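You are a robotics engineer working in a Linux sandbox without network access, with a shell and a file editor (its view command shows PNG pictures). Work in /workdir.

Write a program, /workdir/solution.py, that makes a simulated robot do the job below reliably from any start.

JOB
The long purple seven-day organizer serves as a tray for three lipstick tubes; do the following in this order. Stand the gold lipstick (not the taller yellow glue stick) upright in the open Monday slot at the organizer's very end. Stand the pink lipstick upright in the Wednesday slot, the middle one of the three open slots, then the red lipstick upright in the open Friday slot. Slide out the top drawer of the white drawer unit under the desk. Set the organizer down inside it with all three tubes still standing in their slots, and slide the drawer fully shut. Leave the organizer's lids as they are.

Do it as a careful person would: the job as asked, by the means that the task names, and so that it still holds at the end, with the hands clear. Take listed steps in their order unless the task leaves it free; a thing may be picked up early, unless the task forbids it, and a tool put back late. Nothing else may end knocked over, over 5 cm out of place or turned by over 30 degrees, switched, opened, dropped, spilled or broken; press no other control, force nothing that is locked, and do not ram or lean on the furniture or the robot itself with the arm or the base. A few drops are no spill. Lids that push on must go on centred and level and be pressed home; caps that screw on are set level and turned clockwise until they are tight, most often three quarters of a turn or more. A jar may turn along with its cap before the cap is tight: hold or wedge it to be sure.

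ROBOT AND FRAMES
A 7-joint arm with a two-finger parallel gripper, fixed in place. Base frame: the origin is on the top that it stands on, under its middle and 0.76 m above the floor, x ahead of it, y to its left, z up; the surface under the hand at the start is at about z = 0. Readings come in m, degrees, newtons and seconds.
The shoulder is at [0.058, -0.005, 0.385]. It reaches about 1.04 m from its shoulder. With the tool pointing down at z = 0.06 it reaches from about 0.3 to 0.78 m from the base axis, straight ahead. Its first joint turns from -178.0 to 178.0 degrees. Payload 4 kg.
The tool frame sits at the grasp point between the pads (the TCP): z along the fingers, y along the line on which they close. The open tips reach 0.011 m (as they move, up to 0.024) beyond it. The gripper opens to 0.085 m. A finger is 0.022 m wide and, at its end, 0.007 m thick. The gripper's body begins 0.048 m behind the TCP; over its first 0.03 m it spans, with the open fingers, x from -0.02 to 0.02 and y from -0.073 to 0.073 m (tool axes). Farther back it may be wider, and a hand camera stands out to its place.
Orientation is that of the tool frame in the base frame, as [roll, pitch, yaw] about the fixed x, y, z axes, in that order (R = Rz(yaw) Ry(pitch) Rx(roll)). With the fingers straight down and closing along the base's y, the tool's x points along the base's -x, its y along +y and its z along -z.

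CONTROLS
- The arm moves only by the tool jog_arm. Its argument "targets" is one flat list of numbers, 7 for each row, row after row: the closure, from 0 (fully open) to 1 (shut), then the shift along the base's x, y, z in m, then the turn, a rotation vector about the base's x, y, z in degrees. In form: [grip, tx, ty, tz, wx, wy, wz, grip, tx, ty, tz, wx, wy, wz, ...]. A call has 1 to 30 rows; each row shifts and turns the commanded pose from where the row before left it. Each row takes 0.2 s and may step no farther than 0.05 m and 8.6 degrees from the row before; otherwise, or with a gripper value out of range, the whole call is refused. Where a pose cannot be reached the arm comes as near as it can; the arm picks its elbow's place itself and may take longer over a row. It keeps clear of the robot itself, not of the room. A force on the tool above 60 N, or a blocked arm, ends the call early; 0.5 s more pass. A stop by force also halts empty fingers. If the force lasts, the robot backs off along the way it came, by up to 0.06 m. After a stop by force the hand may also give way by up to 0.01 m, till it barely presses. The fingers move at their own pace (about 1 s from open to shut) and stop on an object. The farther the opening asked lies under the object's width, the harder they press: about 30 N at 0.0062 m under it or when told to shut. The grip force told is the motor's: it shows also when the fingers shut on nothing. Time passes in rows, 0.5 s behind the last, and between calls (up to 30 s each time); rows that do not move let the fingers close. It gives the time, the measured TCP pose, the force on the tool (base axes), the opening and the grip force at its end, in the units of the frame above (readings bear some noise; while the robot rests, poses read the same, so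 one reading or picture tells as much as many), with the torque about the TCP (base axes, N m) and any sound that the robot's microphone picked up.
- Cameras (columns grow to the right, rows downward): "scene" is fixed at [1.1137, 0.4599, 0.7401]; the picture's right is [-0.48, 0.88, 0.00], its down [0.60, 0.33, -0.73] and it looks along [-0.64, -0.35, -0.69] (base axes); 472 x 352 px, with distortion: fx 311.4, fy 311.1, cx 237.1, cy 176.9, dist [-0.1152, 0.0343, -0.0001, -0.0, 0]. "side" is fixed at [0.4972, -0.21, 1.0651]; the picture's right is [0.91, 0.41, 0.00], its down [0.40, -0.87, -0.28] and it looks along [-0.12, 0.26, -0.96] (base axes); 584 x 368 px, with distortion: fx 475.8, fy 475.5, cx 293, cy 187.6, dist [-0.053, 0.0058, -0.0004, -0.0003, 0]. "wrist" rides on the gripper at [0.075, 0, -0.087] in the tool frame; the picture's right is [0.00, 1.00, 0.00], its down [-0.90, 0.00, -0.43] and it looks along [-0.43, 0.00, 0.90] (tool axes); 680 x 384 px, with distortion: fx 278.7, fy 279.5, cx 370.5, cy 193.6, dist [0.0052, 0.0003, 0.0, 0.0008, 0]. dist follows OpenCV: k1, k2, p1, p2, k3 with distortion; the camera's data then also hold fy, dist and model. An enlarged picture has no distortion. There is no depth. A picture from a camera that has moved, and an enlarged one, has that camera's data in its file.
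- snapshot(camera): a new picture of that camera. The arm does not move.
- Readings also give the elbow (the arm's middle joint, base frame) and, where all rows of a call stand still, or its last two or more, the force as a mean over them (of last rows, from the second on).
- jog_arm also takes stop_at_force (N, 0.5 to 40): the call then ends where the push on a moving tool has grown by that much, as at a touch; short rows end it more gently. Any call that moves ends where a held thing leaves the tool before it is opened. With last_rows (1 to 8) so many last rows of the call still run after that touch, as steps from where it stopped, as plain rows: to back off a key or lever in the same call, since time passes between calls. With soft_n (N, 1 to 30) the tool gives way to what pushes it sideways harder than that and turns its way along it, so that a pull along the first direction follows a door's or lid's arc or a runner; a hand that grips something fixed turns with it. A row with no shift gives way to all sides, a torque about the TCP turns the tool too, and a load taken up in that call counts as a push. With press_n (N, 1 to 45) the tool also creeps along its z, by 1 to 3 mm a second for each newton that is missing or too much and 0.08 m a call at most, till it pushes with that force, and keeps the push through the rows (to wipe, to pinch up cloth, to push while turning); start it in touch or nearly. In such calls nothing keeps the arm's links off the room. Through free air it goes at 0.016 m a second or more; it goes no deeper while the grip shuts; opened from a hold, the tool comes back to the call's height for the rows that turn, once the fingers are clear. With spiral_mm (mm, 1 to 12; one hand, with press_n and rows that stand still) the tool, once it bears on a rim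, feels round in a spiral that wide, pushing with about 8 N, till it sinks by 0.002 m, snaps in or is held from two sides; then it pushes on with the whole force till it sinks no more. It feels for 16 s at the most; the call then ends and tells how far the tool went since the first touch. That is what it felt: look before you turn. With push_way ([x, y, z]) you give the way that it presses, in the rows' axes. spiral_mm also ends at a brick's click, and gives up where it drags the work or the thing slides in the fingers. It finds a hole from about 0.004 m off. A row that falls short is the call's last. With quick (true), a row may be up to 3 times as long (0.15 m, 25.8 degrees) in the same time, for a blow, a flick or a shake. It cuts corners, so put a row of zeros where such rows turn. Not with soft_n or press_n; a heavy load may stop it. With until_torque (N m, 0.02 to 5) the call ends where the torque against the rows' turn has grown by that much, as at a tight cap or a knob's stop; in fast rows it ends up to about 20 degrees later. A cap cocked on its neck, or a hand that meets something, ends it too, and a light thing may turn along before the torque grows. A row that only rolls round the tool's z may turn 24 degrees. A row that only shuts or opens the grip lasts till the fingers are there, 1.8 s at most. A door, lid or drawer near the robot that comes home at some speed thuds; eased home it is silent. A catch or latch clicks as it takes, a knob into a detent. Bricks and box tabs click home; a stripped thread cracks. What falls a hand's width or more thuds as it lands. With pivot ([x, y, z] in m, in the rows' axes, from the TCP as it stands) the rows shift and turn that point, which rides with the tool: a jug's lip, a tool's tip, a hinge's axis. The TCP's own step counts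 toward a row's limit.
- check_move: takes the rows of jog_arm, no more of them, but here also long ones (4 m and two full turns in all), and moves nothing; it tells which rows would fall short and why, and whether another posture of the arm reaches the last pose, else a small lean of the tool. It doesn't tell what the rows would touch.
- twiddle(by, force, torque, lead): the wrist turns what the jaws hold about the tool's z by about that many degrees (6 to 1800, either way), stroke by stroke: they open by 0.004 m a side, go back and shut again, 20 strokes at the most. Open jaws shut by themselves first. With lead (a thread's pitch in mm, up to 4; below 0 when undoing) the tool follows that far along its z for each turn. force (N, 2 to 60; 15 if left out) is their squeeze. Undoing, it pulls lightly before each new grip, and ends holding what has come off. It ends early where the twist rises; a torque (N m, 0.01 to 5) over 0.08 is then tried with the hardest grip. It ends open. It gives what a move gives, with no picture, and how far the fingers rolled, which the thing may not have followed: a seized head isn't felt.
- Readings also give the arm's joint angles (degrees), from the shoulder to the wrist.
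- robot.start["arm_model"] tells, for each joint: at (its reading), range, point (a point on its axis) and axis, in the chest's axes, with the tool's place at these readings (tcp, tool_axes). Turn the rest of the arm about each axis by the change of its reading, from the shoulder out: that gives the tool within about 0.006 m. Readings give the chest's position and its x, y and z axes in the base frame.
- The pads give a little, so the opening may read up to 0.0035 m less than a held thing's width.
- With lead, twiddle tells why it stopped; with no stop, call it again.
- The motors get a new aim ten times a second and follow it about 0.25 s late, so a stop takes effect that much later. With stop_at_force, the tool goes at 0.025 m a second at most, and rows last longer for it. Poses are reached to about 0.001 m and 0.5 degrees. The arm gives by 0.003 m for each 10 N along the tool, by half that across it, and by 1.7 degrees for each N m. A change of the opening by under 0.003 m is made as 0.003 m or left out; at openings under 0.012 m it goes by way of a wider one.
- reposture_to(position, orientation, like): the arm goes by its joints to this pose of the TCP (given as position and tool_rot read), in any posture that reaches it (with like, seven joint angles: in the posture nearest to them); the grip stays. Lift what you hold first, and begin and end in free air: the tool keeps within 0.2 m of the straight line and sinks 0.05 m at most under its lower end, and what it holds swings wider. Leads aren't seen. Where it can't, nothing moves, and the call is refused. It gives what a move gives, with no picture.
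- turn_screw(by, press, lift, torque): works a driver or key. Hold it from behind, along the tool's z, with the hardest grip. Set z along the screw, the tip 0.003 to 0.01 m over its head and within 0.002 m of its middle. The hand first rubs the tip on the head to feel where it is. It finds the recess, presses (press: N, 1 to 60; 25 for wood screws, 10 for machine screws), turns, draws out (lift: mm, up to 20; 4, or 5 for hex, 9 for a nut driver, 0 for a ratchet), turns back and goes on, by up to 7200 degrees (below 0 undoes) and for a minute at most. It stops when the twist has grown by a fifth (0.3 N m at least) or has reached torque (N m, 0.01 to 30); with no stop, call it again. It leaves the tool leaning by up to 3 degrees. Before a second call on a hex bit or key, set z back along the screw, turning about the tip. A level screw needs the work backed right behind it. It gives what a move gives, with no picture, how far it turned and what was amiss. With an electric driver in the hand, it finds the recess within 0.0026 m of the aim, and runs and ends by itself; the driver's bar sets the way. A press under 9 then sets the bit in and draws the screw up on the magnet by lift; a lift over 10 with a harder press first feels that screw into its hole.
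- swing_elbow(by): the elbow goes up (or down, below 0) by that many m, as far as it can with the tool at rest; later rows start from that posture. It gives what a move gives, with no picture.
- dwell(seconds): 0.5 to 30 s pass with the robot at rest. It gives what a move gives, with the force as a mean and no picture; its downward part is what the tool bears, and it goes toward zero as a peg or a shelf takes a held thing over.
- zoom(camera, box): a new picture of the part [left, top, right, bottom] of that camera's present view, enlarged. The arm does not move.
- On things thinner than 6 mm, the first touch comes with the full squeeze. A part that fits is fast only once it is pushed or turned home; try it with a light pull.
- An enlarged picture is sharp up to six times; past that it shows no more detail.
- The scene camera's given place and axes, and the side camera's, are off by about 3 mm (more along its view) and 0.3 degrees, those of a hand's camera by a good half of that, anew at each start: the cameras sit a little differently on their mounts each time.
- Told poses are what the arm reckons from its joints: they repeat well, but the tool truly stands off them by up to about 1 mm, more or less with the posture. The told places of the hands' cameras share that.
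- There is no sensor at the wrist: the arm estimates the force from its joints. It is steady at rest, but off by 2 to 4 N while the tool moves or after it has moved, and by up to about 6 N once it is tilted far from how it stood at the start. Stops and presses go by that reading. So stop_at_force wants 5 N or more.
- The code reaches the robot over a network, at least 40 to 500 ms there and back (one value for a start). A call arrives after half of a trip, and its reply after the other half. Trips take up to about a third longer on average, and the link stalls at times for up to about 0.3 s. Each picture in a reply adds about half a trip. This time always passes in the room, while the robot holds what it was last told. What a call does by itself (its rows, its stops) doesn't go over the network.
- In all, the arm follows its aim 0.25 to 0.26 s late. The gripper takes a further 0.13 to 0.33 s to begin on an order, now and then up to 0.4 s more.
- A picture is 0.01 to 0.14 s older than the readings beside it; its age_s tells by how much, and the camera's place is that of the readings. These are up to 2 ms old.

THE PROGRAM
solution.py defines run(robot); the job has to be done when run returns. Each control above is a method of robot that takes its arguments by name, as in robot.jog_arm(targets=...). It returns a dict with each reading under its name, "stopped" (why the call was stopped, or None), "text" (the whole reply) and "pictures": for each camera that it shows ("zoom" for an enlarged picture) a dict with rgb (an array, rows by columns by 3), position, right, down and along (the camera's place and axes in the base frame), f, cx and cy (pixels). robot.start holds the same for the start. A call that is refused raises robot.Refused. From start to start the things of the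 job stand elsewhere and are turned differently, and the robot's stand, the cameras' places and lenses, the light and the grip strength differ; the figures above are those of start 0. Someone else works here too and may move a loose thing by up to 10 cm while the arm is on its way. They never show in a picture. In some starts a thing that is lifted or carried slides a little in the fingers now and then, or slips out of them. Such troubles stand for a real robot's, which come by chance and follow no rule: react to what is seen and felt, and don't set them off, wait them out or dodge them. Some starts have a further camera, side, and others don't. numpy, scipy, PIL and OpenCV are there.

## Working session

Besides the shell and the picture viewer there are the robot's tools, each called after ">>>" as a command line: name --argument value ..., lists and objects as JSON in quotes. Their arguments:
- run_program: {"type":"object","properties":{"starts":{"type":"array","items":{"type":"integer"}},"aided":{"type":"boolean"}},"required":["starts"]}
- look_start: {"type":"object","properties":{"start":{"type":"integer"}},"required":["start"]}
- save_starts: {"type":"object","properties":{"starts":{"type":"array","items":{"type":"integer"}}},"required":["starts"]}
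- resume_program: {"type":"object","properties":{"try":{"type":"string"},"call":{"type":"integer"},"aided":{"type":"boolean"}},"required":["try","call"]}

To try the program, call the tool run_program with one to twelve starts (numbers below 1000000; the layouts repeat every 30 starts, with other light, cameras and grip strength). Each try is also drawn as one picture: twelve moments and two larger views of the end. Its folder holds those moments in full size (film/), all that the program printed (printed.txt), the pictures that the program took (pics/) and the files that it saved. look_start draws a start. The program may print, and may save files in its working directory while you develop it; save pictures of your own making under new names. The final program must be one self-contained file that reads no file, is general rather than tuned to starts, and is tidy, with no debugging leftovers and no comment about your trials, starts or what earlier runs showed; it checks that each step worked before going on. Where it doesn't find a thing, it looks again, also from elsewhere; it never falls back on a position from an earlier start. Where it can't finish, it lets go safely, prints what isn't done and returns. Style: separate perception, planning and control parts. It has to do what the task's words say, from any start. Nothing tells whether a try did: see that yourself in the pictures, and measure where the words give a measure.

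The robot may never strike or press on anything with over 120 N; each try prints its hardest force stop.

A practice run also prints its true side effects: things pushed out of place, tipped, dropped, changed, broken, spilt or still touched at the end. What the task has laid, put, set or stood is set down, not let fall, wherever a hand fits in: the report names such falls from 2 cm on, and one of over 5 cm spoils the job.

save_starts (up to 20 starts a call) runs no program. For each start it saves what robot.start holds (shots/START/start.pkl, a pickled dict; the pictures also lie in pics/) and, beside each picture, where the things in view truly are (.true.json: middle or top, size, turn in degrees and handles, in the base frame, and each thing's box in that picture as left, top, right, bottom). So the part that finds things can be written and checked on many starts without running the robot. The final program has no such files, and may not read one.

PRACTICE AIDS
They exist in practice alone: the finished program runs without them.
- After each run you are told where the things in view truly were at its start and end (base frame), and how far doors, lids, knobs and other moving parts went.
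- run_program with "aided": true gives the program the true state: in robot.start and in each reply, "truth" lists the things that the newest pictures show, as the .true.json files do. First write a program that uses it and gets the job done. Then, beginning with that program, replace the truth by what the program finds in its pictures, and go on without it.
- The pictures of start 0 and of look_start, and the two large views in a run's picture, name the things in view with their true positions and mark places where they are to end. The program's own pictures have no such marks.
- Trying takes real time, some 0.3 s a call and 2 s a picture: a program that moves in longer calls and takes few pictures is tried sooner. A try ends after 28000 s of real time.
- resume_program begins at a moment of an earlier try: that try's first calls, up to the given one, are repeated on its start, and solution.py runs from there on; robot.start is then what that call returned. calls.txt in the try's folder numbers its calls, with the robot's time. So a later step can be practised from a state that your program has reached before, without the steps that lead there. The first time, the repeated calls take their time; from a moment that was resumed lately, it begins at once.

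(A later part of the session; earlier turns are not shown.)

>>> run_program --starts '[1,3,6,21]' --aided true

```text
start 1: the program ran to its end; ended at 1030 s after 576 calls; force stops 0; side effects: lipstick/cap is still touched; picture: runs/012_start1/film.png
truly, at the start (base frame, m): lipstick middle [0.49, -0.05, 0.033], turned 0.0 degrees; pill organizer Monday cell top [0.632, 0.11, 0.004], turned -13.0 degrees; lipstick middle [0.65, -0.06, 0.033], turned 0.0 degrees; pill organizer Wednesday cell top [0.693, 0.096, 0.004], turned -13.0 degrees; lipstick middle [0.47, 0.04, 0.033], turned 0.0 degrees; pill organizer Friday cell top [0.753, 0.082, 0.004], turned -13.0 degrees; desk top drawer middle [0.765, -0.13, -0.171], slid to 0.0 (shut 0.0, open 0.447); pill organizer middle [0.723, 0.089, 0.01], turned -13.0 degrees; badge press lever middle [0.43, -0.207, 0.117], turned to -0.0 degrees (shut 0.0, open 21.0); seal embosser lever middle [0.58, -0.168, 0.046], turned to -0.0 degrees (shut 0.0, open 7.0); badge press middle [0.43, -0.25, 0.07], turned 180.0 degrees; lipstick cap middle [0.49, -0.05, 0.052], turned 0.0 degrees; seal embosser middle [0.58, -0.19, 0.02], turned 180.0 degrees; lipstick cap middle [0.65, -0.06, 0.052], turned 0.0 degrees; heat press start button middle [0.625, -0.338, 0.017], slid to -0.0 (shut 0.0, open 0.002); silver ring middle [0.47, -0.365, 0.004], turned -180.0 degrees
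truly, at the end (base frame, m): lipstick middle [0.634, 0.111, 0.037], turned 60.0 degrees; pill organizer Monday cell top [0.632, 0.11, 0.004], turned -13.0 degrees; lipstick middle [0.693, 0.096, 0.037], turned 75.0 degrees; pill organizer Wednesday cell top [0.693, 0.096, 0.004], turned -13.0 degrees; lipstick middle [0.203, 0.046, 0.319], turned -1.0 degrees; pill organizer Friday cell top [0.753, 0.082, 0.004], turned -13.0 degrees; desk top drawer middle [0.765, -0.13, -0.171], slid to 0.0 (shut 0.0, open 0.447); pill organizer middle [0.723, 0.089, 0.01], turned -13.0 degrees; lipstick cap middle [0.197, 0.046, 0.336], turned -1.0 degrees; nail polish cap middle [0.25, -0.155, 0.057], turned 180.0 degrees; top coat cap middle [0.19, -0.18, 0.057], turned 180.0 degrees; gel polish cap middle [0.24, -0.21, 0.057], turned -180.0 degrees; nail polish bottle middle [0.25, -0.155, 0.023], turned 180.0 degrees; top coat bottle middle [0.19, -0.18, 0.023], turned 180.0 degrees; label maker z key middle [0.075, -0.173, 0.036], slid to -0.0 (shut 0.0, open 0.002); label maker x key middle [0.058, -0.173, 0.036], slid to -0.0 (shut 0.0, open 0.002)
truly, parts that move: desk top drawer slides from 0 (shut) to 447 (open) mm: 0 at the start, 0 to 0 on the way, 0 at the end; badge press lever turns from 0 (shut) to 21 (open) degrees: -0 at the start, -0 to -0 on the way, -0 at the end; seal embosser lever turns from 0 (shut) to 7 (open) degrees: -0 at the start, -0 to -0 on the way, -0 at the end; heat press start button slides from 0 (shut) to 2 (open) mm: -0 at the start, -0 to -0 on the way, -0 at the end; pill organizer monday lid turns from 0 (shut) to 125 (open) degrees: 125 at the start, 125 to 125 on the way, 125 at the end; pill organizer wednesday lid turns from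 0 (shut) to 125 (open) degrees: 125 at the start, 125 to 125 on the way, 125 at the end; pill organizer tuesday lid turns from 0 (shut) to 125 (open) degrees: -0 at the start, -0 to -0 on the way, -0 at the end; pill organizer friday lid turns from 0 (shut) to 125 (open) degrees: 125 at the start, 125 to 125 on the way, 125 at the end
Trouble: the red tube is not standing in its slot
Trouble: the hand did not get to [0.108 0.468 0.343]: it fell short
Trouble: the hand did not get to [0.108 0.468 0.343]: it fell short
Trouble: the hand did not get to [0.108 0.468 0.343]: it fell short
Trouble: the hand did not get to [0.108 0.468 0.343]: it fell short
Trouble: the hand did not get to [0.108 0.468 0.343]: it fell short
Trouble: the hand did not get to [0.108 0.468 0.343]: it fell short
Trouble: the hand did not get to [0.108 0.468 0.343]: it fell short
Trouble: the hand did not get to [0.108 0.468 0.343]: it fell short
Trouble: the hand did not get to [0.108 0.468 0.343]: it fell short
Trouble: the hand did not get to [0.108 0.468 0.343]: it fell short
Not done: standing the red tube in its slot, putting the organizer in the drawer, shutting the drawer on it.

start 3: the program ran to its end; ended at 396 s after 241 calls; force stops 0; side effects: none; picture: runs/012_start3/film.png
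truly, at the start (base frame, m): lipstick middle [0.39, -0.05, 0.033], turned 0.0 degrees; pill organizer Monday cell top [0.486, 0.08, 0.004], turned -22.0 degrees; lipstick middle [0.55, -0.06, 0.033], turned 0.0 degrees; pill organizer Wednesday cell top [0.543, 0.057, 0.004], turned -22.0 degrees; lipstick middle [0.37, 0.04, 0.033], turned 0.0 degrees; pill organizer Friday cell top [0.601, 0.033, 0.004], turned -22.0 degrees; desk top drawer middle [0.665, -0.13, -0.171], slid to 0.0 (shut 0.0, open 0.447); pill organizer middle [0.572, 0.045, 0.01], turned -22.0 degrees; seal embosser lever middle [0.48, -0.168, 0.046], turned to -0.0 degrees (shut 0.0, open 7.0); lipstick cap middle [0.55, -0.06, 0.052], turned 0.0 degrees; badge press lever middle [0.33, -0.207, 0.117], turned to -0.0 degrees (shut 0.0, open 21.0); seal embosser middle [0.48, -0.19, 0.02], turned 180.0 degrees; lipstick cap middle [0.39, -0.05, 0.052], turned 0.0 degrees; blank coaster middle [0.62, -0.14, 0.003], turned 0.0 degrees; heat press start button middle [0.525, -0.338, 0.017], slid to -0.0 (shut 0.0, open 0.002); badge press middle [0.33, -0.25, 0.07], turned 180.0 degrees
truly, at the end (base frame, m): lipstick middle [0.533, -0.029, -0.169], turned 83.0 degrees; desk top drawer middle [0.665, -0.13, -0.171], slid to 0.0 (shut 0.0, open 0.447); pill organizer middle [0.563, -0.029, -0.196], turned 0.0 degrees; pill organizer wednesday lid middle [0.532, 0.005, -0.167], turned to 125.0 degrees (shut 0.0, open 125.0); pill organizer monday lid middle [0.47, 0.005, -0.167], turned to 125.0 degrees (shut 0.0, open 125.0); pill organizer friday lid middle [0.594, 0.005, -0.167], turned to 125.0 degrees (shut 0.0, open 125.0); lipstick cap middle [0.533, -0.029, -0.151], turned 83.0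 degrees; lipstick cap middle [0.469, -0.028, -0.151], turned 112.0 degrees; lipstick cap middle [0.595, -0.029, -0.151], turned 83.0 degrees; eraser middle [0.77, 0.01, 0.006], turned -150.0 degrees; crumpled paper middle [0.819, 0.076, 0.023], turned 40.0 degrees; pill organizer tuesday lid middle [0.501, -0.032, -0.184], turned to -0.0 degrees (shut 0.0, open 125.0); pill organizer thursday lid middle [0.563, -0.032, -0.184], turned to -0.0 degrees (shut 0.0, open 125.0); pill organizer saturday lid middle [0.625, -0.032, -0.184], turned to -0.0 degrees (shut 0.0, open 125.0); pill organizer sunday lid middle [0.656, -0.032, -0.184], turned to -0.0 degrees (shut 0.0, open 125.0); blank coaster middle [0.62, -0.14, 0.003], turned 0.0 degrees
truly, parts that move: desk top drawer slides from 0 (shut) to 447 (open) mm: 0 at the start, 0 to 300.8 on the way, 0 at the end; seal embosser lever turns from 0 (shut) to 7 (open) degrees: -0 at the start, -0 to -0 on the way, -0 at the end; badge press lever turns from 0 (shut) to 21 (open) degrees: -0 at the start, -0 to -0 on the way, -0 at the end; heat press start button slides from 0 (shut) to 2 (open) mm: -0 at the start, -0 to -0 on the way, -0 at the end; pill organizer monday lid turns from 0 (shut) to 125 (open) degrees: 125 at the start, 125 to 125 on the way, 125 at the end; pill organizer wednesday lid turns from 0 (shut) to 125 (open) degrees: 125 at the start, 125 to 125 on the way, 125 at the end; pill organizer tuesday lid turns from 0 (shut) to 125 (open) degrees: -0 at the start, -0 to -0 on the way, -0 at the end; pill organizer friday lid turns from 0 (shut) to 125 (open) degrees: 125 at the start, 125 to 125 on the way, 125 at the end
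Trouble: the gold tube does not go into its slot
The job is done.

start 6: the program ran to its end; ended at 312 s after 186 calls; force stops 0; side effects: none; picture: runs/012_start6/film.png
truly, at the start (base frame, m): lipstick middle [0.49, -0.05, 0.033], turned 0.0 degrees; pill organizer Monday cell top [0.763, 0.122, 0.004], turned -108.0 degrees; lipstick middle [0.65, -0.06, 0.033], turned 0.0 degrees; pill organizer Wednesday cell top [0.744, 0.063, 0.004], turned -108.0 degrees; lipstick middle [0.47, 0.04, 0.033], turned 0.0 degrees; pill organizer Friday cell top [0.726, 0.003, 0.004], turned -108.0 degrees; desk top drawer middle [0.765, -0.13, -0.171], slid to 0.0 (shut 0.0, open 0.447); pill organizer middle [0.735, 0.033, 0.01], turned -108.0 degrees; lipstick cap middle [0.47, 0.04, 0.052], turned 0.0 degrees; lipstick cap middle [0.49, -0.05, 0.052], turned 0.0 degrees; lipstick cap middle [0.65, -0.06, 0.052], turned 0.0 degrees; pill organizer tuesday lid middle [0.751, 0.093, 0.022], turned to -0.0 degrees (shut 0.0, open 125.0); pill organizer thursday lid middle [0.732, 0.034, 0.022], turned to -0.0 degrees (shut 0.0, open 125.0); badge press lever middle [0.43, -0.207, 0.117], turned to -0.0 degrees (shut 0.0, open 21.0); pill organizer saturday lid middle [0.713, -0.025, 0.022], turned to -0.0 degrees (shut 0.0, open 125.0); pill organizer wednesday lid middle [0.777, 0.052, 0.039], turned to 125.0 degrees (shut 0.0, open 125.0)
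truly, at the end (base frame, m): lipstick middle [0.76, -0.03, -0.169], turned 63.0 degrees; lipstick middle [0.698, -0.031, -0.169], turned -87.0 degrees; lipstick middle [0.635, -0.033, -0.169], turned -87.0 degrees; desk top drawer middle [0.765, -0.13, -0.171], slid to 0.0 (shut 0.0, open 0.447); pill organizer middle [0.665, -0.032, -0.196], turned -180.0 degrees; lipstick cap middle [0.635, -0.033, -0.151], turned -87.0 degrees; lipstick cap middle [0.698, -0.031, -0.151], turned -87.0 degrees; eraser middle [0.87, 0.01, 0.006], turned -150.0 degrees; crumpled paper middle [0.919, 0.076, 0.023], turned 40.0 degrees; pill organizer saturday lid middle [0.603, -0.029, -0.184], turned to -0.0 degrees (shut 0.0, open 125.0); pill organizer thursday lid middle [0.665, -0.029, -0.184], turned to -0.0 degrees (shut 0.0, open 125.0); pill organizer sunday lid middle [0.572, -0.03, -0.184], turned to -0.0 degrees (shut 0.0, open 125.0); lipstick cap middle [0.76, -0.03, -0.151], turned 63.0 degrees; pill organizer tuesday lid middle [0.727, -0.029, -0.184], turned to -0.0 degrees (shut 0.0, open 125.0); pill organizer friday lid middle [0.635, -0.066, -0.167], turned to 125.0 degrees (shut 0.0, open 125.0); pill organizer wednesday lid middle [0.697, -0.066, -0.167], turned to 125.0 degrees (shut 0.0, open 125.0)
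truly, parts that move: desk top drawer slides from 0 (shut) to 447 (open) mm: 0 at the start, 0 to 300 on the way, 0 at the end; pill organizer tuesday lid turns from 0 (shut) to 125 (open) degrees: -0 at the start, -0 to -0 on the way, -0 at the end; pill organizer thursday lid turns from 0 (shut) to 125 (open) degrees: -0 at the start, -0 to 0.3 on the way, -0 at the end; badge press lever turns from 0 (shut) to 21 (open) degrees: -0 at the start, -0 to -0 on the way, -0 at the end; pill organizer saturday lid turns from 0 (shut) to 125 (open) degrees: -0 at the start, -0 to -0 on the way, -0 at the end; pill organizer wednesday lid turns from 0 (shut) to 125 (open) degrees: 125 at the start, 125 to 125 on the way, 125 at the end; pill organizer monday lid turns from 0 (shut) to 125 (open) degrees: 125 at the start, 125 to 125 on the way, 125 at the end; pill organizer friday lid turns from 0 (shut) to 125 (open) degrees: 125 at the start, 125 to 125 on the way, 125 at the end
The job is done.

start 21: the program ran to its end; ended at 508 s after 299 calls; force stops 0; side effects: none; picture: runs/012_start21/film.png
truly, at the start (base frame, m): lipstick middle [0.311, 0.24, 0.033], turned 45.0 degrees; pill organizer Monday cell top [0.484, 0.487, 0.004], turned -168.0 degrees; lipstick middle [0.431, 0.346, 0.033], turned 45.0 degrees; pill organizer Wednesday cell top [0.424, 0.473, 0.004], turned -168.0 degrees; lipstick middle [0.233, 0.29, 0.033], turned 45.0 degrees; pill organizer Friday cell top [0.363, 0.46, 0.004], turned -168.0 degrees; desk top drawer middle [0.563, 0.378, -0.171], slid to 0.0 (shut 0.0, open 0.447); pill organizer middle [0.393, 0.467, 0.01], turned -168.0 degrees; badge press lever middle [0.38, 0.087, 0.117], turned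 to -0.0 degrees (shut 0.0, open 21.0); seal embosser lever middle [0.459, 0.22, 0.046], turned to -0.0 degrees (shut 0.0, open 7.0); seal embosser middle [0.474, 0.205, 0.02], turned -135.0 degrees; lipstick cap middle [0.431, 0.346, 0.052], turned 45.0 degrees; heat press start button middle [0.611, 0.132, 0.017], slid to -0.0 (shut 0.0, open 0.002); badge press middle [0.41, 0.056, 0.07], turned -135.0 degrees; lipstick cap middle [0.311, 0.24, 0.052], turned 45.0 degrees; heat press platen middle [0.716, 0.09, 0.059], turned to -0.0 degrees (shut 0.0, open 80.0)
truly, at the end (base frame, m): lipstick middle [0.484, 0.487, 0.037], turned 120.0 degrees; pill organizer Monday cell top [0.484, 0.487, 0.004], turned -168.0 degrees; lipstick middle [0.427, 0.472, 0.037], turned 120.0 degrees; pill organizer Wednesday cell top [0.424, 0.473, 0.004], turned -168.0 degrees; lipstick middle [0.366, 0.458, 0.037], turned 116.0 degrees; pill organizer Friday cell top [0.363, 0.46, 0.004], turned -168.0 degrees; desk top drawer middle [0.351, 0.59, -0.171], slid to 0.2994 (shut 0.0, open 0.447); pill organizer middle [0.393, 0.467, 0.01], turned -168.0 degrees; desk pedestal drawer1 top [0.395, 0.546, -0.206], turned -135.0 degrees; lipstick cap middle [0.366, 0.458, 0.056], turned 116.0 degrees; lipstick cap middle [0.427, 0.472, 0.056], turned 120.0 degrees; pill organizer friday lid middle [0.37, 0.427, 0.039], turned to 125.0 degrees (shut 0.0, open 125.0); pill organizer wednesday lid middle [0.431, 0.44, 0.039], turned to 125.0 degrees (shut 0.0, open 125.0); pill organizer thursday lid middle [0.393, 0.47, 0.022], turned to -0.0 degrees (shut 0.0, open 125.0); lipstick cap middle [0.484, 0.487, 0.056], turned 120.0 degrees; pill organizer saturday lid middle [0.332, 0.456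, 0.022], turned to -0.0 degrees (shut 0.0, open 125.0)
truly, parts that move: desk top drawer slides from 0 (shut) to 447 (open) mm: 0 at the start, 0 to 299.4 on the way, 299.4 at the end; badge press lever turns from 0 (shut) to 21 (open) degrees: -0 at the start, -0 to -0 on the way, -0 at the end; seal embosser lever turns from 0 (shut) to 7 (open) degrees: -0 at the start, -0 to -0 on the way, -0 at the end; heat press start button slides from 0 (shut) to 2 (open) mm: -0 at the start, -0 to -0 on the way, -0 at the end; heat press platen turns from 0 (shut) to 80 (open) degrees: -0 at the start, -0 to -0 on the way, -0 at the end; pill organizer friday lid turns from 0 (shut) to 125 (open) degrees: 125 at the start, 125 to 125 on the way, 125 at the end; pill organizer sunday lid turns from 0 (shut) to 125 (open) degrees: -0 at the start, -0 to -0 on the way, -0 at the end; pill organizer saturday lid turns from 0 (shut) to 125 (open) degrees: -0 at the start, -0 to -0 on the way, -0 at the end
Trouble: the hand did not get to [0.395 0.456 0.153]: it fell short
Trouble: the hand did not get to [0.396 0.457 0.153]: it fell short
Trouble: the hand did not get to [0.396 0.456 0.154]: it fell short
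Trouble: the hand did not get to [0.396 0.457 0.153]: it fell short
Trouble: the hand did not get to [0.396 0.457 0.153]: it fell short
Trouble: the hand did not get to [0.396 0.457 0.153]: it fell short
Trouble: the hand did not get to [0.396 0.457 0.153]: it fell short
Trouble: the hand did not get to [0.396 0.457 0.154]: it fell short
Trouble: the hand did not get to [0.396 0.457 0.153]: it fell short
Trouble: the hand did not get to [0.396 0.457 0.154]: it fell short
Trouble: the hand did not get to [0.396 0.457 0.153]: it fell short
Not done: putting the organizer in the drawer, shutting the drawer on it.
```

```bash
cd /workdir; grep -n '##' runs/012_start1/log.txt | head -3; n=$(grep -n '##' runs/012_start1/log.txt | head -1 | cut -d: -f1); sed -n "$((n-45)),$((n+12))p" runs/012_start1/log.txt | cut -c1-260
```

```text
122:## Trouble: the red tube is not standing in its slot
183:## Trouble: the hand did not get to [0.108 0.468 0.343]: it fell short
246:## Trouble: the hand did not get to [0.108 0.468 0.343]: it fell short
112 insert_tube<seat_tube 23 [0.6943, 0.0953, 0.0619] [180, 0, 75] F [-1, 2, 2] w 0.0208 33 [-2, 70, -27, 58, 30, 58, 51] ['stopped in row 14: the force on the tool changed by as much as was ask']
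  PIC 15  TRUE lips[0.634, 0.111, 0.037]y60.0t0 lips[0.694, 0.095, 0.037]y75.0t0 lips[0.47, 0.04, 0.033]y0.0t0 pill[0.723, 0.089, 0.01]y-13.0t0 k top drawer=0.0 thursday lid=-0.0
    find_tray  ([722.8, 89.1, 0.6] y-13.0 t0.0) 0.3s
115 release<insert_tube 2 [0.6933, 0.0953, 0.0619] [180, 0, 75] F [0, 2, 2] w 0.034 0 [-2, 69, -27, 59, 30, 58, 51] 
117 release<insert_tube 7 [0.6932, 0.0959, 0.1218] [180, 0, 75] F [0, 1, 0] w 0.034 0 [-3, 64, -28, 58, 28, 63, 52] 
119 look_at<inspect_tray 3 [0.6935, 0.0956, 0.1534] [180, 0, 75] F [-1, 2, -2] w 0.034 0 [-3, 62, -29, 57, 27, 66, 52] 
120 look_at<inspect_tray 3 [0.7201, 0.0788, 0.154] [-180, 0, 77] F [-1, 1, 0] w 0.034 0 [-3, 65, -29, 49, 27, 71, 57] 
  PIC 16  TRUE lips[0.634, 0.111, 0.037]y60.0t0 lips[0.693, 0.096, 0.037]y75.0t0 lips[0.47, 0.04, 0.033]y0.0t0 pill[0.723, 0.089, 0.01]y-13.0t0 k top drawer=0.0 thursday lid=-0.0
    find_tray  ([723.2, 88.7, 0.3] y-13.1 t0.0) 0.3s
    tube_in_slot ['gold'] ([633.7, 110.8, 4.3] y-13.1 t0.0) 0.0s
    tube_in_slot ['pink'] ([693.1, 95.7, 4.3] y-13.1 t0.0) 0.0s
124 hover_over_tube<take_tube 2 [0.7202, 0.0789, 0.1538] [180, 0, 77] F [-1, 1, 0] w 0.05 0 [-3, 65, -29, 49, 28, 71, 57] 
128 hover_over_tube<take_tube 13 [0.4715, 0.0388, 0.1539] [-180, 0, 0] F [2, 0, 1] w 0.05 0 [-2, 36, -11, 112, 11, 33, -15] 
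129 hover_over_tube<take_tube 3 [0.4719, 0.0371, 0.1174] [180, 0, 0] F [-1, 2, 2] w 0.05 0 [-1, 41, -9, 112, 12, 28, -16] 
  PIC 17  TRUE lips[0.634, 0.111, 0.037]y60.0t0 lips[0.693, 0.096, 0.037]y75.0t0 lips[0.47, 0.04, 0.033]y0.0t0 pill[0.723, 0.089, 0.01]y-13.0t0 k top drawer=0.0
    find_tube ['red'] ([469.8, 40.3, 0.0] y0.0 t0.0) 0.2s
132 take_tube<seat_tube 4 [0.4696, 0.0405, 0.1081] [180, 0, 0] F [0, 1, 2] w 0.05 0 [0, 42, -8, 114, 13, 26, -18] 
135 take_tube<seat_tube 13 [0.4696, 0.0405, 0.058] [-180, 0, 0] F [0, 1, 3] w 0.05 0 [1, 48, -6, 113, 13, 19, -18] 
137 take_tube<seat_tube 2 [0.4698, 0.0405, 0.0582] [-180, 0, 0] F [0, 1, 3] w 0.0208 33 [1, 48, -6, 113, 13, 19, -18] 
139 take_tube<seat_tube 6 [0.4699, 0.0401, 0.0979] [-180, 0, 0] F [0, 1, -1] w 0.0208 34 [0, 43, -8, 114, 12, 24, -17] 
  PIC 18  TRUE lips[0.634, 0.111, 0.037]y60.0t0 lips[0.693, 0.096, 0.037]y75.0t0 lips[0.47, 0.04, 0.073]y0.0t1 pill[0.723, 0.089, 0.01]y-13.0t0 k top drawer=0.0
    held_tube ['red'] ([469.1, 40.3, 36.7] y0.0 t2.8) 0.1s
142 hover_over_slot<insert_tube 6 [0.4699, 0.0404, 0.176] [-180, 0, 0] F [0, 1, -1] w 0.0208 34 [-2, 33, -11, 111, 10, 36, -15] 
146 hover_over_slot<insert_tube 14 [0.7549, 0.0829, 0.1756] [180, 0, 75] F [-1, 2, 1] w 0.0208 34 [0, 70, -27, 32, 26, 81, 60] 
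148 hover_over_slot<insert_tube 3 [0.7534, 0.0816, 0.1558] [-180, 0, 75] F [0, 1, 2] w 0.0208 34 [0, 71, -27, 33, 26, 79, 61] 
  PIC 19  TRUE lips[0.634, 0.111, 0.037]y60.0t0 lips[0.693, 0.096, 0.037]y75.0t0 lips[0.753, 0.083, 0.131]y75.0t1 pill[0.723, 0.089, 0.01]y-13.0t0 k top drawer=0.0 thursday lid=-0.0
    held_tube ['red'] ([752.7, 82.1, 94.7] y75.2 t3.1) 0.1s
    find_tray  ([723.2, 89.3, 0.2] y-13.0 t0.0) 0.3s
151 hover_over_slot<insert_tube 7 [0.7538, 0.0819, 0.1002] [-180, 0, 75] F [-1, 1, 2] w 0.0208 33 [0, 75, -26, 35, 26, 74, 60] 
  PIC 20  TRUE lips[0.634, 0.111, 0.037]y60.0t0 lips[0.693, 0.096, 0.037]y75.0t0 lips[0.754, 0.083, 0.075]y75.0t1 pill[0.723, 0.089, 0.01]y-13.0t0 k top drawer=0.0 thursday lid=-0.0
    held_tube ['red'] ([752.7, 82.2, 39.8] y75.3 t2.3) 0.1s
    find_tray  ([722.8, 89.0, 0.1] y-13.1 t0.0) 0.3s
154 insert_tube<seat_tube 4 [0.7544, 0.082, 0.0881] [-180, 0, 75] F [0, 2, 3] w 0.0208 34 [0, 76, -26, 35, 26, 73, 60] 
158 insert_tube<seat_tube 23 [0.7547, 0.0818, 0.0622] [-180, 0, 75] F [0, 1, 2] w 0.0208 34 [0, 78, -26, 35, 26, 71, 60] ['stopped in row 16: the force on the tool changed by as much as was ask']
  PIC 21  TRUE lips[0.634, 0.111, 0.037]y60.0t0 lips[0.693, 0.096, 0.037]y75.0t0 lips[0.755, 0.082, 0.037]y75.0t1 pill[0.723, 0.089, 0.01]y-13.0t0 k top drawer=0.0 thursday lid=-0.0
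    find_tray  ([722.9, 89.1, 0.3] y-13.2 t0.0) 0.5s
161 release<insert_tube 2 [0.7544, 0.0819, 0.0618] [-180, 0, 75] F [0, 1, 1] w 0.034 0 [0, 78, -26, 35, 26, 71, 60] 
163 release<insert_tube 8 [0.7544, 0.0823, 0.1221] [-180, 0, 75] F [0, 2, -2] w 0.034 0 [0, 74, -26, 34, 25, 76, 61] 
165 look_at<inspect_tray 3 [0.7545, 0.0819, 0.1529] [-180, 0, 75] F [-1, 1, -1] w 0.034 0 [0, 72, -26, 33, 25, 79, 61] 
167 look_at<inspect_tray 3 [0.7202, 0.0792, 0.1535] [-180, 0, 77] F [0, 1, 1] w 0.034 0 [-2, 65, -26, 48, 25, 71, 58] 
  PIC 22  TRUE lips[0.634, 0.111, 0.037]y60.0t0 lips[0.693, 0.096, 0.037]y75.0t0 lips[0.714, 0.081, 0.13]y77.0t1 pill[0.723, 0.089, 0.01]y-13.0t0 k top drawer=0.0 thursday lid=-0.0
    find_tray  ([723.2, 88.9, -0.0] y-13.1 t0.0) 0.4s
    tube_in_slot ['gold'] ([633.6, 110.9, 4.0] y-13.1 t0.0) 0.1s
    tube_in_slot ['pink'] ([693.1, 95.8, 4.0] y-13.1 t0.0) 0.0s
    tube_in_slot ['red'] None 0.0s
## Trouble: the red tube is not standing in its slot
171 let_go<recover 2 [0.7205, 0.0788, 0.1597] [-180, 0, 77] F [0, 1, -1] w 0.034 0 [-2, 65, -26, 48, 25, 72, 58] 
173 look_at<inspect_tray 2 [0.7209, 0.08, 0.1534] [180, 0, 77] F [-1, 1, 1] w 0.034 0 [-2, 65, -26, 49, 25, 70, 58] 
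  PIC 23  TRUE lips[0.634, 0.111, 0.037]y60.0t0 lips[0.693, 0.096, 0.037]y75.0t0 lips[0.715, 0.082, 0.13]y77.0t1 pill[0.723, 0.089, 0.01]y-13.0t0 k top drawer=0.0 thursday lid=-0.0
    find_tray  ([723.2, 88.8, 0.4] y-13.1 t0.0) 0.3s
    tube_in_slot ['gold'] ([633.7, 110.9, 4.4] y-13.1 t0.0) 0.0s
    tube_in_slot ['pink'] ([693.1, 95.8, 4.4] y-13.1 t0.0) 0.0s
    tube_in_slot ['red'] None 0.1s
175 survey 2 [0.7208, 0.0799, 0.1531] [180, 0, 77] F [-1, 1, 1] w 0.0212 3 [-2, 65, -26, 49, 25, 70, 58] 
178 survey 7 [0.7207, 0.0793, 0.3418] [180, 0, 77] F [0, 2, -1] w 0.0212 2 [2, 58, -26, 26, 22, 98, 64] 
181 survey 12 [0.6025, 0.175, 0.3438] [-180, -20, 7] F [0, 1, -1] w 0.0212 2 [10, 26, -15, 89, 16, 47, -24] 
  PIC 24  TRUE lips[0.634, 0.111, 0.037]y60.0t0 lips[0.693, 0.096, 0.037]y75.0t0 lips[0.611, 0.176, 0.32]y7.0t20 pill[0.723, 0.089, 0.01]y-13.0t0 k top drawer=0.0 thursday lid=-0.0
184 survey 8 [0.6065, -0.026, 0.3419] [180, -20, 7] F [0, 3, 0] w 0.0212 3 [-18, 24, -18, 93, 6, 44, 6] 
```

```bash
cd /workdir && n=$(grep -n '##' runs/012_start21/log.txt | head -1 | cut -d: -f1); sed -n "$((n-28)),$((n+12))p" runs/012_start21/log.txt | cut -c1-260
```

```text
190 slide_drawer<open_drawer 2 [0.1083, 0.6298, 0.0539] [-180, -30, 45] F [2, -2, 0] w 0.0455 0 [88, 62, -14, 89, -101, -34, 62] 
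192 slide_drawer<open_drawer 5 [0.1866, 0.569, 0.0551] [-180, -20, 45] F [1, 0, -1] w 0.0455 0 [72, 58, -20, 96, -107, -30, 79] 
194 slide_drawer<open_drawer 6 [0.2068, 0.5486, -0.0255] [180, -20, 45] F [0, 0, 1] w 0.0455 0 [75, 66, -10, 96, -92, -20, 63] 
196 slide_drawer<open_drawer 10 [0.2072, 0.5496, -0.0649] [180, -20, 45] F [0, -1, 2] w 0.0455 0 [76, 71, -8, 94, -85, -18, 55] 
198 slide_drawer<open_drawer 2 [0.2075, 0.5494, -0.0651] [180, -20, 45] F [1, -1, 2] w 0.0252 32 [76, 71, -8, 94, -84, -18, 55] 
202 slide_drawer<open_drawer 18 [0.1016, 0.655, -0.065] [179, -20, 45] F [6, -10, 4] w 0.0252 33 [82, 79, -23, 69, -111, -39, 83] 
204 slide_drawer<open_drawer 4 [0.0977, 0.6591, -0.0651] [179, -20, 45] F [6, -9, 6] w 0.0252 33 [82, 80, -24, 68, -111, -40, 83] 
205 slide_drawer<open_drawer 3 [0.0975, 0.6592, -0.0651] [179, -20, 45] F [2, 0, 3] w 0.0252 33 [83, 79, -23, 68, -112, -39, 84] 
207 slide_drawer<open_drawer 2 [0.098, 0.6589, -0.0653] [179, -20, 45] F [2, -1, 0] w 0.0458 0 [83, 79, -23, 68, -112, -39, 83] 
208 slide_drawer<open_drawer 6 [0.0972, 0.658, -0.025] [-180, -20, 45] F [0, -2, 0] w 0.0458 0 [81, 74, -24, 72, -112, -39, 84] 
210 slide_drawer<open_drawer 6 [0.076, 0.679, 0.0541] [-180, -20, 45] F [1, -1, -1] w 0.0458 0 [82, 69, -30, 68, -117, -48, 90] 
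212 read_drawer<slide_drawer 5 [-0.0001, 0.7398, 0.054] [180, -30, 45] F [0, 0, 1] w 0.0458 0 [96, 75, -24, 54, -114, -53, 84] 
213 read_drawer<slide_drawer 2 [-0.0006, 0.7388, 0.0299] [-180, -30, 45] F [1, -1, 0] w 0.0458 0 [96, 77, -24, 53, -113, -52, 82] 
  PIC 26  TRUE lips[0.484, 0.487, 0.037]y120.0t0 lips[0.427, 0.472, 0.037]y120.0t0 lips[0.366, 0.458, 0.037]y116.0t0 pill[0.393, 0.467, 0.01]y-168.0t0 k top drawer=0.2994
    drawer_travel  0.2990 0.2s
216 find_spot 9 [0.1768, 0.5618, 0.0303] [-180, -30, 45] F [-1, 0, 1] w 0.0458 0 [84, 60, -8, 104, -75, -27, 37] 
  PIC 27  TRUE lips[0.484, 0.487, 0.037]y120.0t0 lips[0.427, 0.472, 0.037]y120.0t0 lips[0.366, 0.458, 0.037]y116.0t0 pill[0.393, 0.467, 0.01]y-168.0t0 k top drawer=0.2994 thursday lid=-0.0
    bareness  1.0000 0.0s
    bareness  1.0000 0.0s
    bareness  1.0000 0.0s
    bareness  1.0000 0.0s
    bareness  1.0000 0.0s
    bareness  1.0000 0.0s
    bareness  1.0000 0.0s
    bareness  1.0000 0.0s
    bareness  1.0000 0.0s
218 look_at<inspect_tray 6 [0.1767, 0.5627, 0.1525] [-180, -30, 45] F [0, 0, 0] w 0.0458 0 [81, 45, -13, 105, -103, -30, 68] 
222 look_at<inspect_tray 11 [0.3808, 0.4632, 0.1522] [-180, -2, 99] F [0, 0, -2] w 0.0458 0 [23, 89, -100, 80, -89, -98, 176] ['out of reach, approached as far as the arm can: row 10 (row 10: joint ']
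## Trouble: the hand did not get to [0.395 0.456 0.153]: it fell short
224 let_go<recover 2 [0.3802, 0.4634, 0.1595] [180, -2, 99] F [0, -1, -1] w 0.0458 0 [23, 89, -102, 80, -89, -100, 176] 
229 read_drawer<recover 14 [-0.0002, 0.7394, 0.1584] [-180, -30, 45] F [2, 0, 2] w 0.0458 0 [83, 88, -91, 54, -61, -93, 89] 
231 read_drawer<recover 6 [0.0002, 0.7387, 0.032] [180, -30, 45] F [0, 0, -1] w 0.0458 0 [84, 98, -86, 52, -56, -84, 85] 
  PIC 28  TRUE lips[0.484, 0.487, 0.037]y120.0t0 lips[0.427, 0.472, 0.037]y120.0t0 lips[0.366, 0.458, 0.037]y116.0t0 pill[0.393, 0.467, 0.01]y-168.0t0 k top drawer=0.2994
    drawer_travel  0.2994 0.2s
    unreachable ([395.2, 456.4, 152.8] y102.6 t180.0)
234 look_at<inspect_tray 6 [0.0001, 0.7385, 0.1526] [180, -30, 45] F [0, -1, -1] w 0.0458 0 [83, 88, -91, 54, -61, -93, 89] 
238 look_at<inspect_tray 19 [0.3904, 0.4771, 0.1522] [-180, 0, -77] F [-1, 0, -2] w 0.0458 0 [25, 85, -94, 74, -94, -95, 3] 
  PIC 29  TRUE lips[0.484, 0.487, 0.037]y120.0t0 lips[0.427, 0.472, 0.037]y120.0t0 lips[0.366, 0.458, 0.037]y116.0t0 pill[0.393, 0.467, 0.01]y-168.0t0 k top drawer=0.2994 thursday lid=-0.0
    find_tray  ([393.8, 466.5, 0.3] y-167.5 t0.0) 0.4s
    tube_in_slot ['gold'] ([484.6, 487.6, 4.3] y-167.5 t0.0) 0.0s
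    tube_in_slot ['pink'] ([427.3, 472.2, 4.3] y-167.5 t0.0) 0.0s
```

```bash
cd /workdir && n=$(grep -n '##' runs/012_start3/log.txt | head -1 | cut -d: -f1); sed -n "$((n-75)),$((n+25))p" runs/012_start3/log.txt | cut -c1-200
```

```text
    find_tray  ([569.5, 41.1, 0.0] y-22.2 t0.0) 0.2s
8 survey 4 [0.521, -0.1577, 0.3434] [180, 0, -40] F [1, 0, -1] w 0.02 0 [-14, 27, 8, 83, -4, 70, -18] 
11 survey 10 [0.4815, 0.1356, 0.342] [-180, -20, 4] F [3, -1, 0] w 0.02 0 [15, 10, -8, 112, 12, 40, -26] 
  PIC 0  TRUE lips[0.39, -0.05, 0.033]y0.0t0 lips[0.55, -0.06, 0.033]y0.0t0 lips[0.37, 0.04, 0.033]y0.0t0 pill[0.572, 0.045, 0.01]y-22.0t0 k top drawer=0.0 thursday lid=-0.0
13 survey 8 [0.476, -0.067, 0.3423] [-180, -20, 4] F [2, 2, 1] w 0.02 0 [-14, 8, 0, 115, -10, 39, 25] 
  PIC 1  TRUE lips[0.39, -0.05, 0.033]y0.0t0 lips[0.55, -0.06, 0.033]y0.0t0 lips[0.37, 0.04, 0.033]y0.0t0 pill[0.572, 0.045, 0.01]y-22.0t0 k top drawer=0.0 thursday lid=-0.0
16 survey 8 [0.2899, 0.0214, 0.3417] [180, -20, 4] F [3, 0, -1] w 0.02 0 [-10, -22, -10, 138, -7, 43, 9] 
  PIC 2  TRUE lips[0.39, -0.05, 0.033]y0.0t0 lips[0.55, -0.06, 0.033]y0.0t0 lips[0.37, 0.04, 0.033]y0.0t0 pill[0.572, 0.045, 0.01]y-22.0t0 k top drawer=0.0
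    find_tray  ([571.4, 44.3, 2.5] y-22.2 t0.0) 0.2s
    find_desk_edge  ([565.4, 158.9, 0.0] y2.0 t0.0) 0.2s
    find_tube ['gold'] ([389.1, -51.7, -0.0] y0.0 t0.0) 0.7s
    find_tube ['pink'] ([550.3, -61.2, -0.0] y0.0 t0.0) 0.9s
    find_tube ['red'] ([369.2, 38.4, -0.0] y0.0 t0.0) 0.4s
    find_clutter  n=16211 0.1s
21 look_at<calibrate 10 [0.5658, 0.0363, 0.3418] [-180, 0, 54] F [0, -1, 0] w 0.02 0 [-1, 30, -8, 78, 4, 72, 47] 
23 look_at<calibrate 7 [0.5657, 0.0359, 0.1561] [180, 0, 55] F [1, -1, 1] w 0.0203 0 [0, 44, -7, 93, 7, 44, 45] 
  PIC 3  TRUE lips[0.39, -0.05, 0.033]y0.0t0 lips[0.55, -0.06, 0.033]y0.0t0 lips[0.37, 0.04, 0.033]y0.0t0 pill[0.572, 0.045, 0.01]y-22.0t0 k top drawer=0.0 thursday lid=-0.0
    find_tray  ([572.7, 45.2, 2.1] y-22.3 t0.0) 0.3s
27 look_at<calibrate 16 [0.5656, 0.0527, 0.1549] [-180, 0, -46] F [2, -1, -1] w 0.02 0 [18, 44, 19, 93, -19, 46, -36] 
  PIC 4  TRUE lips[0.39, -0.05, 0.033]y0.0t0 lips[0.55, -0.06, 0.033]y0.0t0 lips[0.37, 0.04, 0.033]y0.0t0 pill[0.572, 0.045, 0.01]y-22.0t0 k top drawer=0.0 thursday lid=-0.0
    find_tray  ([572.6, 45.6, 1.5] y-22.2 t0.0) 0.6s
    camera_offset  [-0.0003, 0.0001, -0.0018] 0.0s
30 hover_over_tube<take_tube 2 [0.5656, 0.0526, 0.1549] [-180, 0, -45] F [2, -1, -1] w 0.05 0 [18, 44, 19, 93, -19, 46, -36] 
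33 hover_over_tube<take_tube 8 [0.3889, -0.0506, 0.1554] [-180, 0, -30] F [2, 0, -1] w 0.05 0 [0, 29, 12, 128, -14, 24, -6] 
34 hover_over_tube<take_tube 3 [0.3894, -0.0533, 0.1171] [180, 0, -30] F [2, 0, 1] w 0.05 0 [-2, 36, 9, 128, -16, 18, -5] 
  PIC 5  TRUE lips[0.39, -0.05, 0.033]y0.0t0 lips[0.55, -0.06, 0.033]y0.0t0 lips[0.37, 0.04, 0.033]y0.0t0 pill[0.572, 0.045, 0.01]y-22.0t0 k top drawer=0.0
    find_tube ['gold'] ([389.6, -48.7, 0.0] y0.0 t0.0) 0.2s
36 take_tube<seat_tube 4 [0.3898, -0.0486, 0.1087] [-180, 0, -30] F [2, -1, 0] w 0.05 0 [-4, 37, 7, 128, -17, 16, -4] 
39 take_tube<seat_tube 13 [0.3893, -0.048, 0.0573] [-180, 0, -30] F [1, -2, 1] w 0.05 0 [-6, 46, 3, 129, -19, 6, -3] 
40 take_tube<seat_tube 2 [0.389, -0.0481, 0.0584] [-180, 0, -30] F [0, -2, 1] w 0.0212 37 [-6, 45, 3, 129, -19, 6, -3] 
42 take_tube<seat_tube 6 [0.39, -0.0493, 0.0992] [180, 0, -30] F [2, 0, -1] w 0.0212 38 [-3, 38, 7, 128, -17, 14, -4] 
  PIC 6  TRUE lips[0.391, -0.051, 0.074]y0.0t0 lips[0.55, -0.06, 0.033]y0.0t0 lips[0.37, 0.04, 0.033]y0.0t0 pill[0.572, 0.045, 0.01]y-22.0t0 k top drawer=0.0
    held_tube ['gold'] ([386.2, -47.8, 26.6] y49.0 t5.7) 0.1s
44 hover_over_slot<insert_tube 5 [0.3901, -0.0492, 0.167] [180, 0, -30] F [1, 0, -2] w 0.0212 38 [2, 28, 14, 126, -13, 27, -8] 
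48 hover_over_slot<insert_tube 15 [0.4875, 0.0853, 0.1645] [180, 0, 60] F [2, -1, -1] w 0.0212 38 [4, 37, -10, 107, 11, 37, 39] 
  PIC 7  TRUE lips[0.488, 0.086, 0.139]y90.0t0 lips[0.55, -0.06, 0.033]y0.0t0 lips[0.37, 0.04, 0.033]y0.0t0 pill[0.572, 0.045, 0.01]y-22.0t0 k top drawer=0.0 thursday lid=-0.0
    held_tube ['gold'] ([484.8, 79.8, 89.3] y139.0 t7.6) 0.1s
    find_tray  ([573.0, 45.8, 1.3] y-22.3 t0.0) 0.3s
51 hover_over_slot<insert_tube 7 [0.485, 0.0775, 0.1161] [-180, -7, 60] F [3, 1, 1] w 0.0212 38 [-4, 42, -14, 114, 10, 22, 45] 
  PIC 8  TRUE lips[0.487, 0.082, 0.091]y91.0t7 lips[0.55, -0.06, 0.033]y0.0t0 lips[0.37, 0.04, 0.033]y0.0t0 pill[0.572, 0.045, 0.01]y-22.0t0 k top drawer=0.0 thursday lid=-0.0
    held_tube ['gold'] ([484.4, 80.2, 35.4] y138.9 t1.1) 0.1s
    find_tray  ([572.8, 46.0, 1.7] y-22.2 t0.0) 0.3s
53 insert_tube<seat_tube 4 [0.4873, 0.0785, 0.1105] [-180, -7, 60] F [2, 1, 1] w 0.0212 38 [-4, 42, -14, 113, 10, 21, 45] 
58 insert_tube<seat_tube 23 [0.4875, 0.0784, 0.0632] [-180, -7, 60] F [1, -1, 0] w 0.0212 38 [-2, 49, -12, 114, 11, 15, 44] ['stopped in row 23: the force on the tool changed by as much as was ask']
  PIC 9  TRUE lips[0.489, 0.083, 0.038]y91.0t7 lips[0.55, -0.06, 0.033]y0.0t0 lips[0.37, 0.04, 0.033]y0.0t0 pill[0.572, 0.045, 0.01]y-23.0t0 k top drawer=0.0 thursday lid=-0.0
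    find_tray  ([572.8, 46.8, 1.1] y-22.5 t0.0) 0.3s
61 insert_tube<seat_tube 8 [0.4872, 0.0785, 0.1132] [-180, -7, 60] F [2, -1, -1] w 0.0212 38 [-4, 42, -14, 113, 10, 22, 44] 
62 hover_over_slot<insert_tube 5 [0.4871, 0.0786, 0.1758] [-180, -7, 60] F [1, 0, -2] w 0.0212 38 [-6, 34, -18, 111, 8, 32, 45] 
64 hover_over_slot<insert_tube 2 [0.4879, 0.0793, 0.1757] [-180, -7, 60] F [1, 0, -1] w 0.0212 38 [-6, 34, -18, 111, 8, 32, 45] 
  PIC 10  TRUE lips[0.49, 0.083, 0.15]y91.0t7 lips[0.55, -0.06, 0.033]y0.0t0 lips[0.37, 0.04, 0.033]y0.0t0 pill[0.572, 0.045, 0.01]y-23.0t0 k top drawer=0.0 thursday lid=-0.0
    held_tube ['gold'] ([488.2, 80.8, 93.1] y138.9 t1.4) 0.1s
    find_tray  ([573.3, 45.8, 1.3] y-22.5 t0.0) 0.2s
66 hover_over_slot<insert_tube 7 [0.4867, 0.08, 0.1226] [180, -8, 60] F [3, -1, 0] w 0.0212 38 [-4, 41, -15, 113, 10, 22, 44] 
  PIC 11  TRUE lips[0.489, 0.084, 0.097]y90.0t7 lips[0.55, -0.06, 0.033]y0.0t0 lips[0.37, 0.04, 0.033]y0.0t0 pill[0.572, 0.045, 0.01]y-23.0t0 k top drawer=0.0 thursday lid=-0.0
    held_tube ['gold'] ([487.1, 82.8, 40.1] y138.9 t1.6) 0.1s
    find_tray  ([572.9, 46.4, 1.6] y-22.5 t0.0) 0.3s
68 insert_tube<seat_tube 4 [0.4868, 0.079, 0.1124] [180, -8, 60] F [3, -1, 1] w 0.0212 38 [-4, 42, -15, 114, 10, 21, 44] 
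73 insert_tube<seat_tube 23 [0.4868, 0.079, 0.0631] [180, -8, 60] F [1, -1, 5] w 0.0212 38 [-2, 49, -12, 114, 12, 14, 44] 
  PIC 12  TRUE lips[0.489, 0.083, 0.038]y90.0t7 lips[0.55, -0.06, 0.033]y0.0t0 lips[0.37, 0.04, 0.033]y0.0t0 pill[0.572, 0.046, 0.01]y-23.0t0 k top drawer=0.0 thursday lid=-0.0
    find_tray  ([572.9, 46.7, 0.9] y-22.6 t0.0) 0.4s
76 insert_tube<seat_tube 8 [0.487, 0.079, 0.1121] [180, -8, 60] F [1, -1, -1] w 0.0212 38 [-4, 42, -15, 114, 11, 21, 44] 
78 hover_over_slot<insert_tube 5 [0.4867, 0.0788, 0.1772] [180, -8, 60] F [1, 2, -3] w 0.0212 38 [-7, 34, -19, 112, 9, 31, 45] 
79 hover_over_slot<insert_tube 2 [0.4861, 0.0798, 0.1768] [180, -8, 60] F [1, 1, -2] w 0.0212 38 [-7, 34, -19, 112, 9, 31, 45] 
  PIC 13  TRUE lips[0.488, 0.084, 0.152]y90.0t7 lips[0.55, -0.06, 0.033]y0.0t0 lips[0.37, 0.04, 0.033]y0.0t0 pill[0.572, 0.046, 0.01]y-23.0t0 k top drawer=0.0 thursday lid=-0.0
    held_tube ['gold'] ([486.6, 81.5, 94.0] y138.9 t1.4) 0.1s
    find_tray  ([573.4, 46.0, 1.3] y-22.6 t0.0) 0.3s
81 hover_over_slot<insert_tube 7 [0.4876, 0.0803, 0.1235] [180, -8, 60] F [1, 1, 0] w 0.0212 38 [-5, 41, -16, 113, 11, 23, 44] 
  PIC 14  TRUE lips[0.49, 0.085, 0.098]y90.0t7 lips[0.55, -0.06, 0.033]y0.0t0 lips[0.37, 0.04, 0.033]y0.0t0 pill[0.572, 0.046, 0.01]y-23.0t0 k top drawer=0.0 thursday lid=-0.0
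    held_tube ['gold'] ([488.1, 82.3, 38.5] y138.9 t2.0) 0.1s
    find_tray  ([573.2, 46.5, 1.6] y-22.6 t0.0) 0.3s
83 insert_tube<seat_tube 4 [0.4868, 0.0808, 0.1144] [180, -8, 60] F [1, 0, 1] w 0.0212 37 [-4, 42, -15, 114, 11, 21, 43] 
88 insert_tube<seat_tube 23 [0.4871, 0.0799, 0.0764] [180, -8, 60] F [2, 0, 0] w 0.0212 38 [-3, 47, -13, 114, 12, 16, 43] ['stopped in row 20: the force on the tool changed by as much as was ask']
  PIC 15  TRUE lips[0.489, 0.084, 0.051]y90.0t7 lips[0.55, -0.06, 0.033]y0.0t0 lips[0.37, 0.04, 0.033]y0.0t0 pill[0.572, 0.046, 0.01]y-23.0t0 k top drawer=0.0 thursday lid=-0.0
    find_tray  ([573.0, 46.8, 1.1] y-22.7 t0.0) 0.3s
90 insert_tube<seat_tube 8 [0.4867, 0.0804, 0.127] [180, -8, 60] F [0, 0, -1] w 0.0212 38 [-5, 40, -16, 113, 11, 23, 43] 
## Trouble: the gold tube does not go into its slot
94 set_tube_aside<let_go 3 [0.487, 0.0797, 0.1469] [180, -8, 60] F [1, 0, -1] w 0.0212 38 [-6, 38, -17, 113, 10, 26, 44] 
97 set_tube_aside<let_go 11 [0.4543, -0.0102, 0.1468] [180, -8, 0] F [2, 0, 0] w 0.0212 38 [1, 32, 3, 124, -7, 16, 8] 
98 set_tube_aside<let_go 3 [0.4547, -0.0093, 0.1248] [-180, -8, 0] F [2, 0, 2] w 0.0212 38 [0, 36, 2, 124, -7, 13, 9] 
  PIC 16  TRUE lips[0.459, -0.01, 0.1]y31.0t7 lips[0.55, -0.06, 0.033]y0.0t0 lips[0.37, 0.04, 0.033]y0.0t0 pill[0.572, 0.046, 0.01]y-23.0t0 k top drawer=0.0 thursday lid=-0.0
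    held_tube ['gold'] ([461.1, -9.5, 56.9] y79.1 t4.0) 0.1s
100 set_tube_aside<let_go 6 [0.4546, -0.0096, 0.0874] [-180, -8, 0] F [1, -1, -1] w 0.0212 38 [-1, 42, 1, 125, -7, 6, 9] 
103 set_tube_aside<let_go 23 [0.4552, -0.0097, 0.059] [-180, -8, 0] F [1, 0, 0] w 0.0212 38 [-2, 46, 0, 124, -7, 2, 9] ['stopped in row 15: the force on the tool changed by as much as was ask']
105 release<set_tube_aside 2 [0.4552, -0.0097, 0.0589] [-180, -8, 0] F [1, 0, 0] w 0.0344 0 [-2, 46, 0, 124, -7, 2, 9] 
107 release<set_tube_aside 9 [0.4553, -0.0098, 0.1389] [-180, -8, 0] F [1, -1, -2] w 0.0344 0 [0, 34, 2, 124, -6, 15, 8] 
109 let_go<recover 4 [0.4548, -0.0103, 0.1602] [-180, -8, 0] F [0, 0, -1] w 0.0344 0 [0, 30, 3, 123, -6, 19, 8] 
112 look_at<inspect_tray 11 [0.5689, 0.038, 0.1596] [180, 0, 67] F [1, -1, 0] w 0.034 0 [-4, 44, -14, 91, 14, 46, 51] 
113 look_at<inspect_tray 2 [0.5692, 0.0376, 0.1542] [-180, 0, 67] F [2, -1, 0] w 0.034 0 [-4, 45, -14, 91, 14, 46, 52] 
  PIC 17  TRUE lips[0.464, -0.01, 0.033]y30.0t0 lips[0.55, -0.06, 0.033]y0.0t0 lips[0.37, 0.04, 0.033]y0.0t0 pill[0.572, 0.046, 0.01]y-23.0t0 k top drawer=0.0 thursday lid=-0.0
    find_tray  ([573.5, 46.1, 0.5] y-22.7 t0.0) 0.3s
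115 hover_over_tube<take_tube 2 [0.5696, 0.0374, 0.1542] [-180, 0, 67] F [2, -1, 0] w 0.05 0 [-5, 45, -14, 92, 14, 45, 52] 
118 hover_over_tube<take_tube 11 [0.4574, -0.0089, 0.1537] [179, -4, 4] F [0, 1, -2] w 0.05 0 [2, 32, 3, 120, -2, 24, 8] 
119 hover_over_tube<take_tube 4 [0.4576, -0.0098, 0.1091] [179, -4, 4] F [2, 0, 0] w 0.05 0 [0, 39, 2, 120, -3, 17, 8] 
  PIC 18  TRUE lips[0.464, -0.01, 0.033]y30.0t0 lips[0.55, -0.06, 0.033]y0.0t0 lips[0.37, 0.04, 0.033]y0.0t0 pill[0.572, 0.046, 0.01]y-23.0t0 k top drawer=0.0 thursday lid=-0.0
    find_tube ['gold'] ([464.7, -9.9, 0.0] y0.0 t0.0) 0.2s
121 take_tube<seat_tube 4 [0.4637, -0.0092, 0.1] [179, -4, 4] F [2, 1, 0] w 0.05 0 [0, 41, 2, 119, -3, 16, 8] 
124 take_tube<seat_tube 13 [0.4639, -0.0093, 0.0484] [179, -4, 4] F [1, 1, 2] w 0.05 0 [0, 48, 2, 119, -3, 8, 8] 
126 take_tube<seat_tube 2 [0.4639, -0.0093, 0.0484] [179, -4, 4] F [1, 1, 2] w 0.0209 37 [0, 48, 2, 119, -3, 8, 8] 
128 take_tube<seat_tube 6 [0.4631, -0.01, 0.0894] [179, -4, 4] F [0, 0, 0] w 0.0209 38 [0, 42, 2, 120, -3, 14, 8] 
  PIC 19  TRUE lips[0.463, -0.011, 0.074]y30.0t1 lips[0.55, -0.06, 0.033]y0.0t0 lips[0.37, 0.04, 0.033]y0.0t0 pill[0.572, 0.046, 0.01]y-23.0t0 k top drawer=0.0 thursday lid=-0.0
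    held_tube ['gold'] ([461.2, -10.5, 34.2] y79.1 t1.5) 0.1s
```

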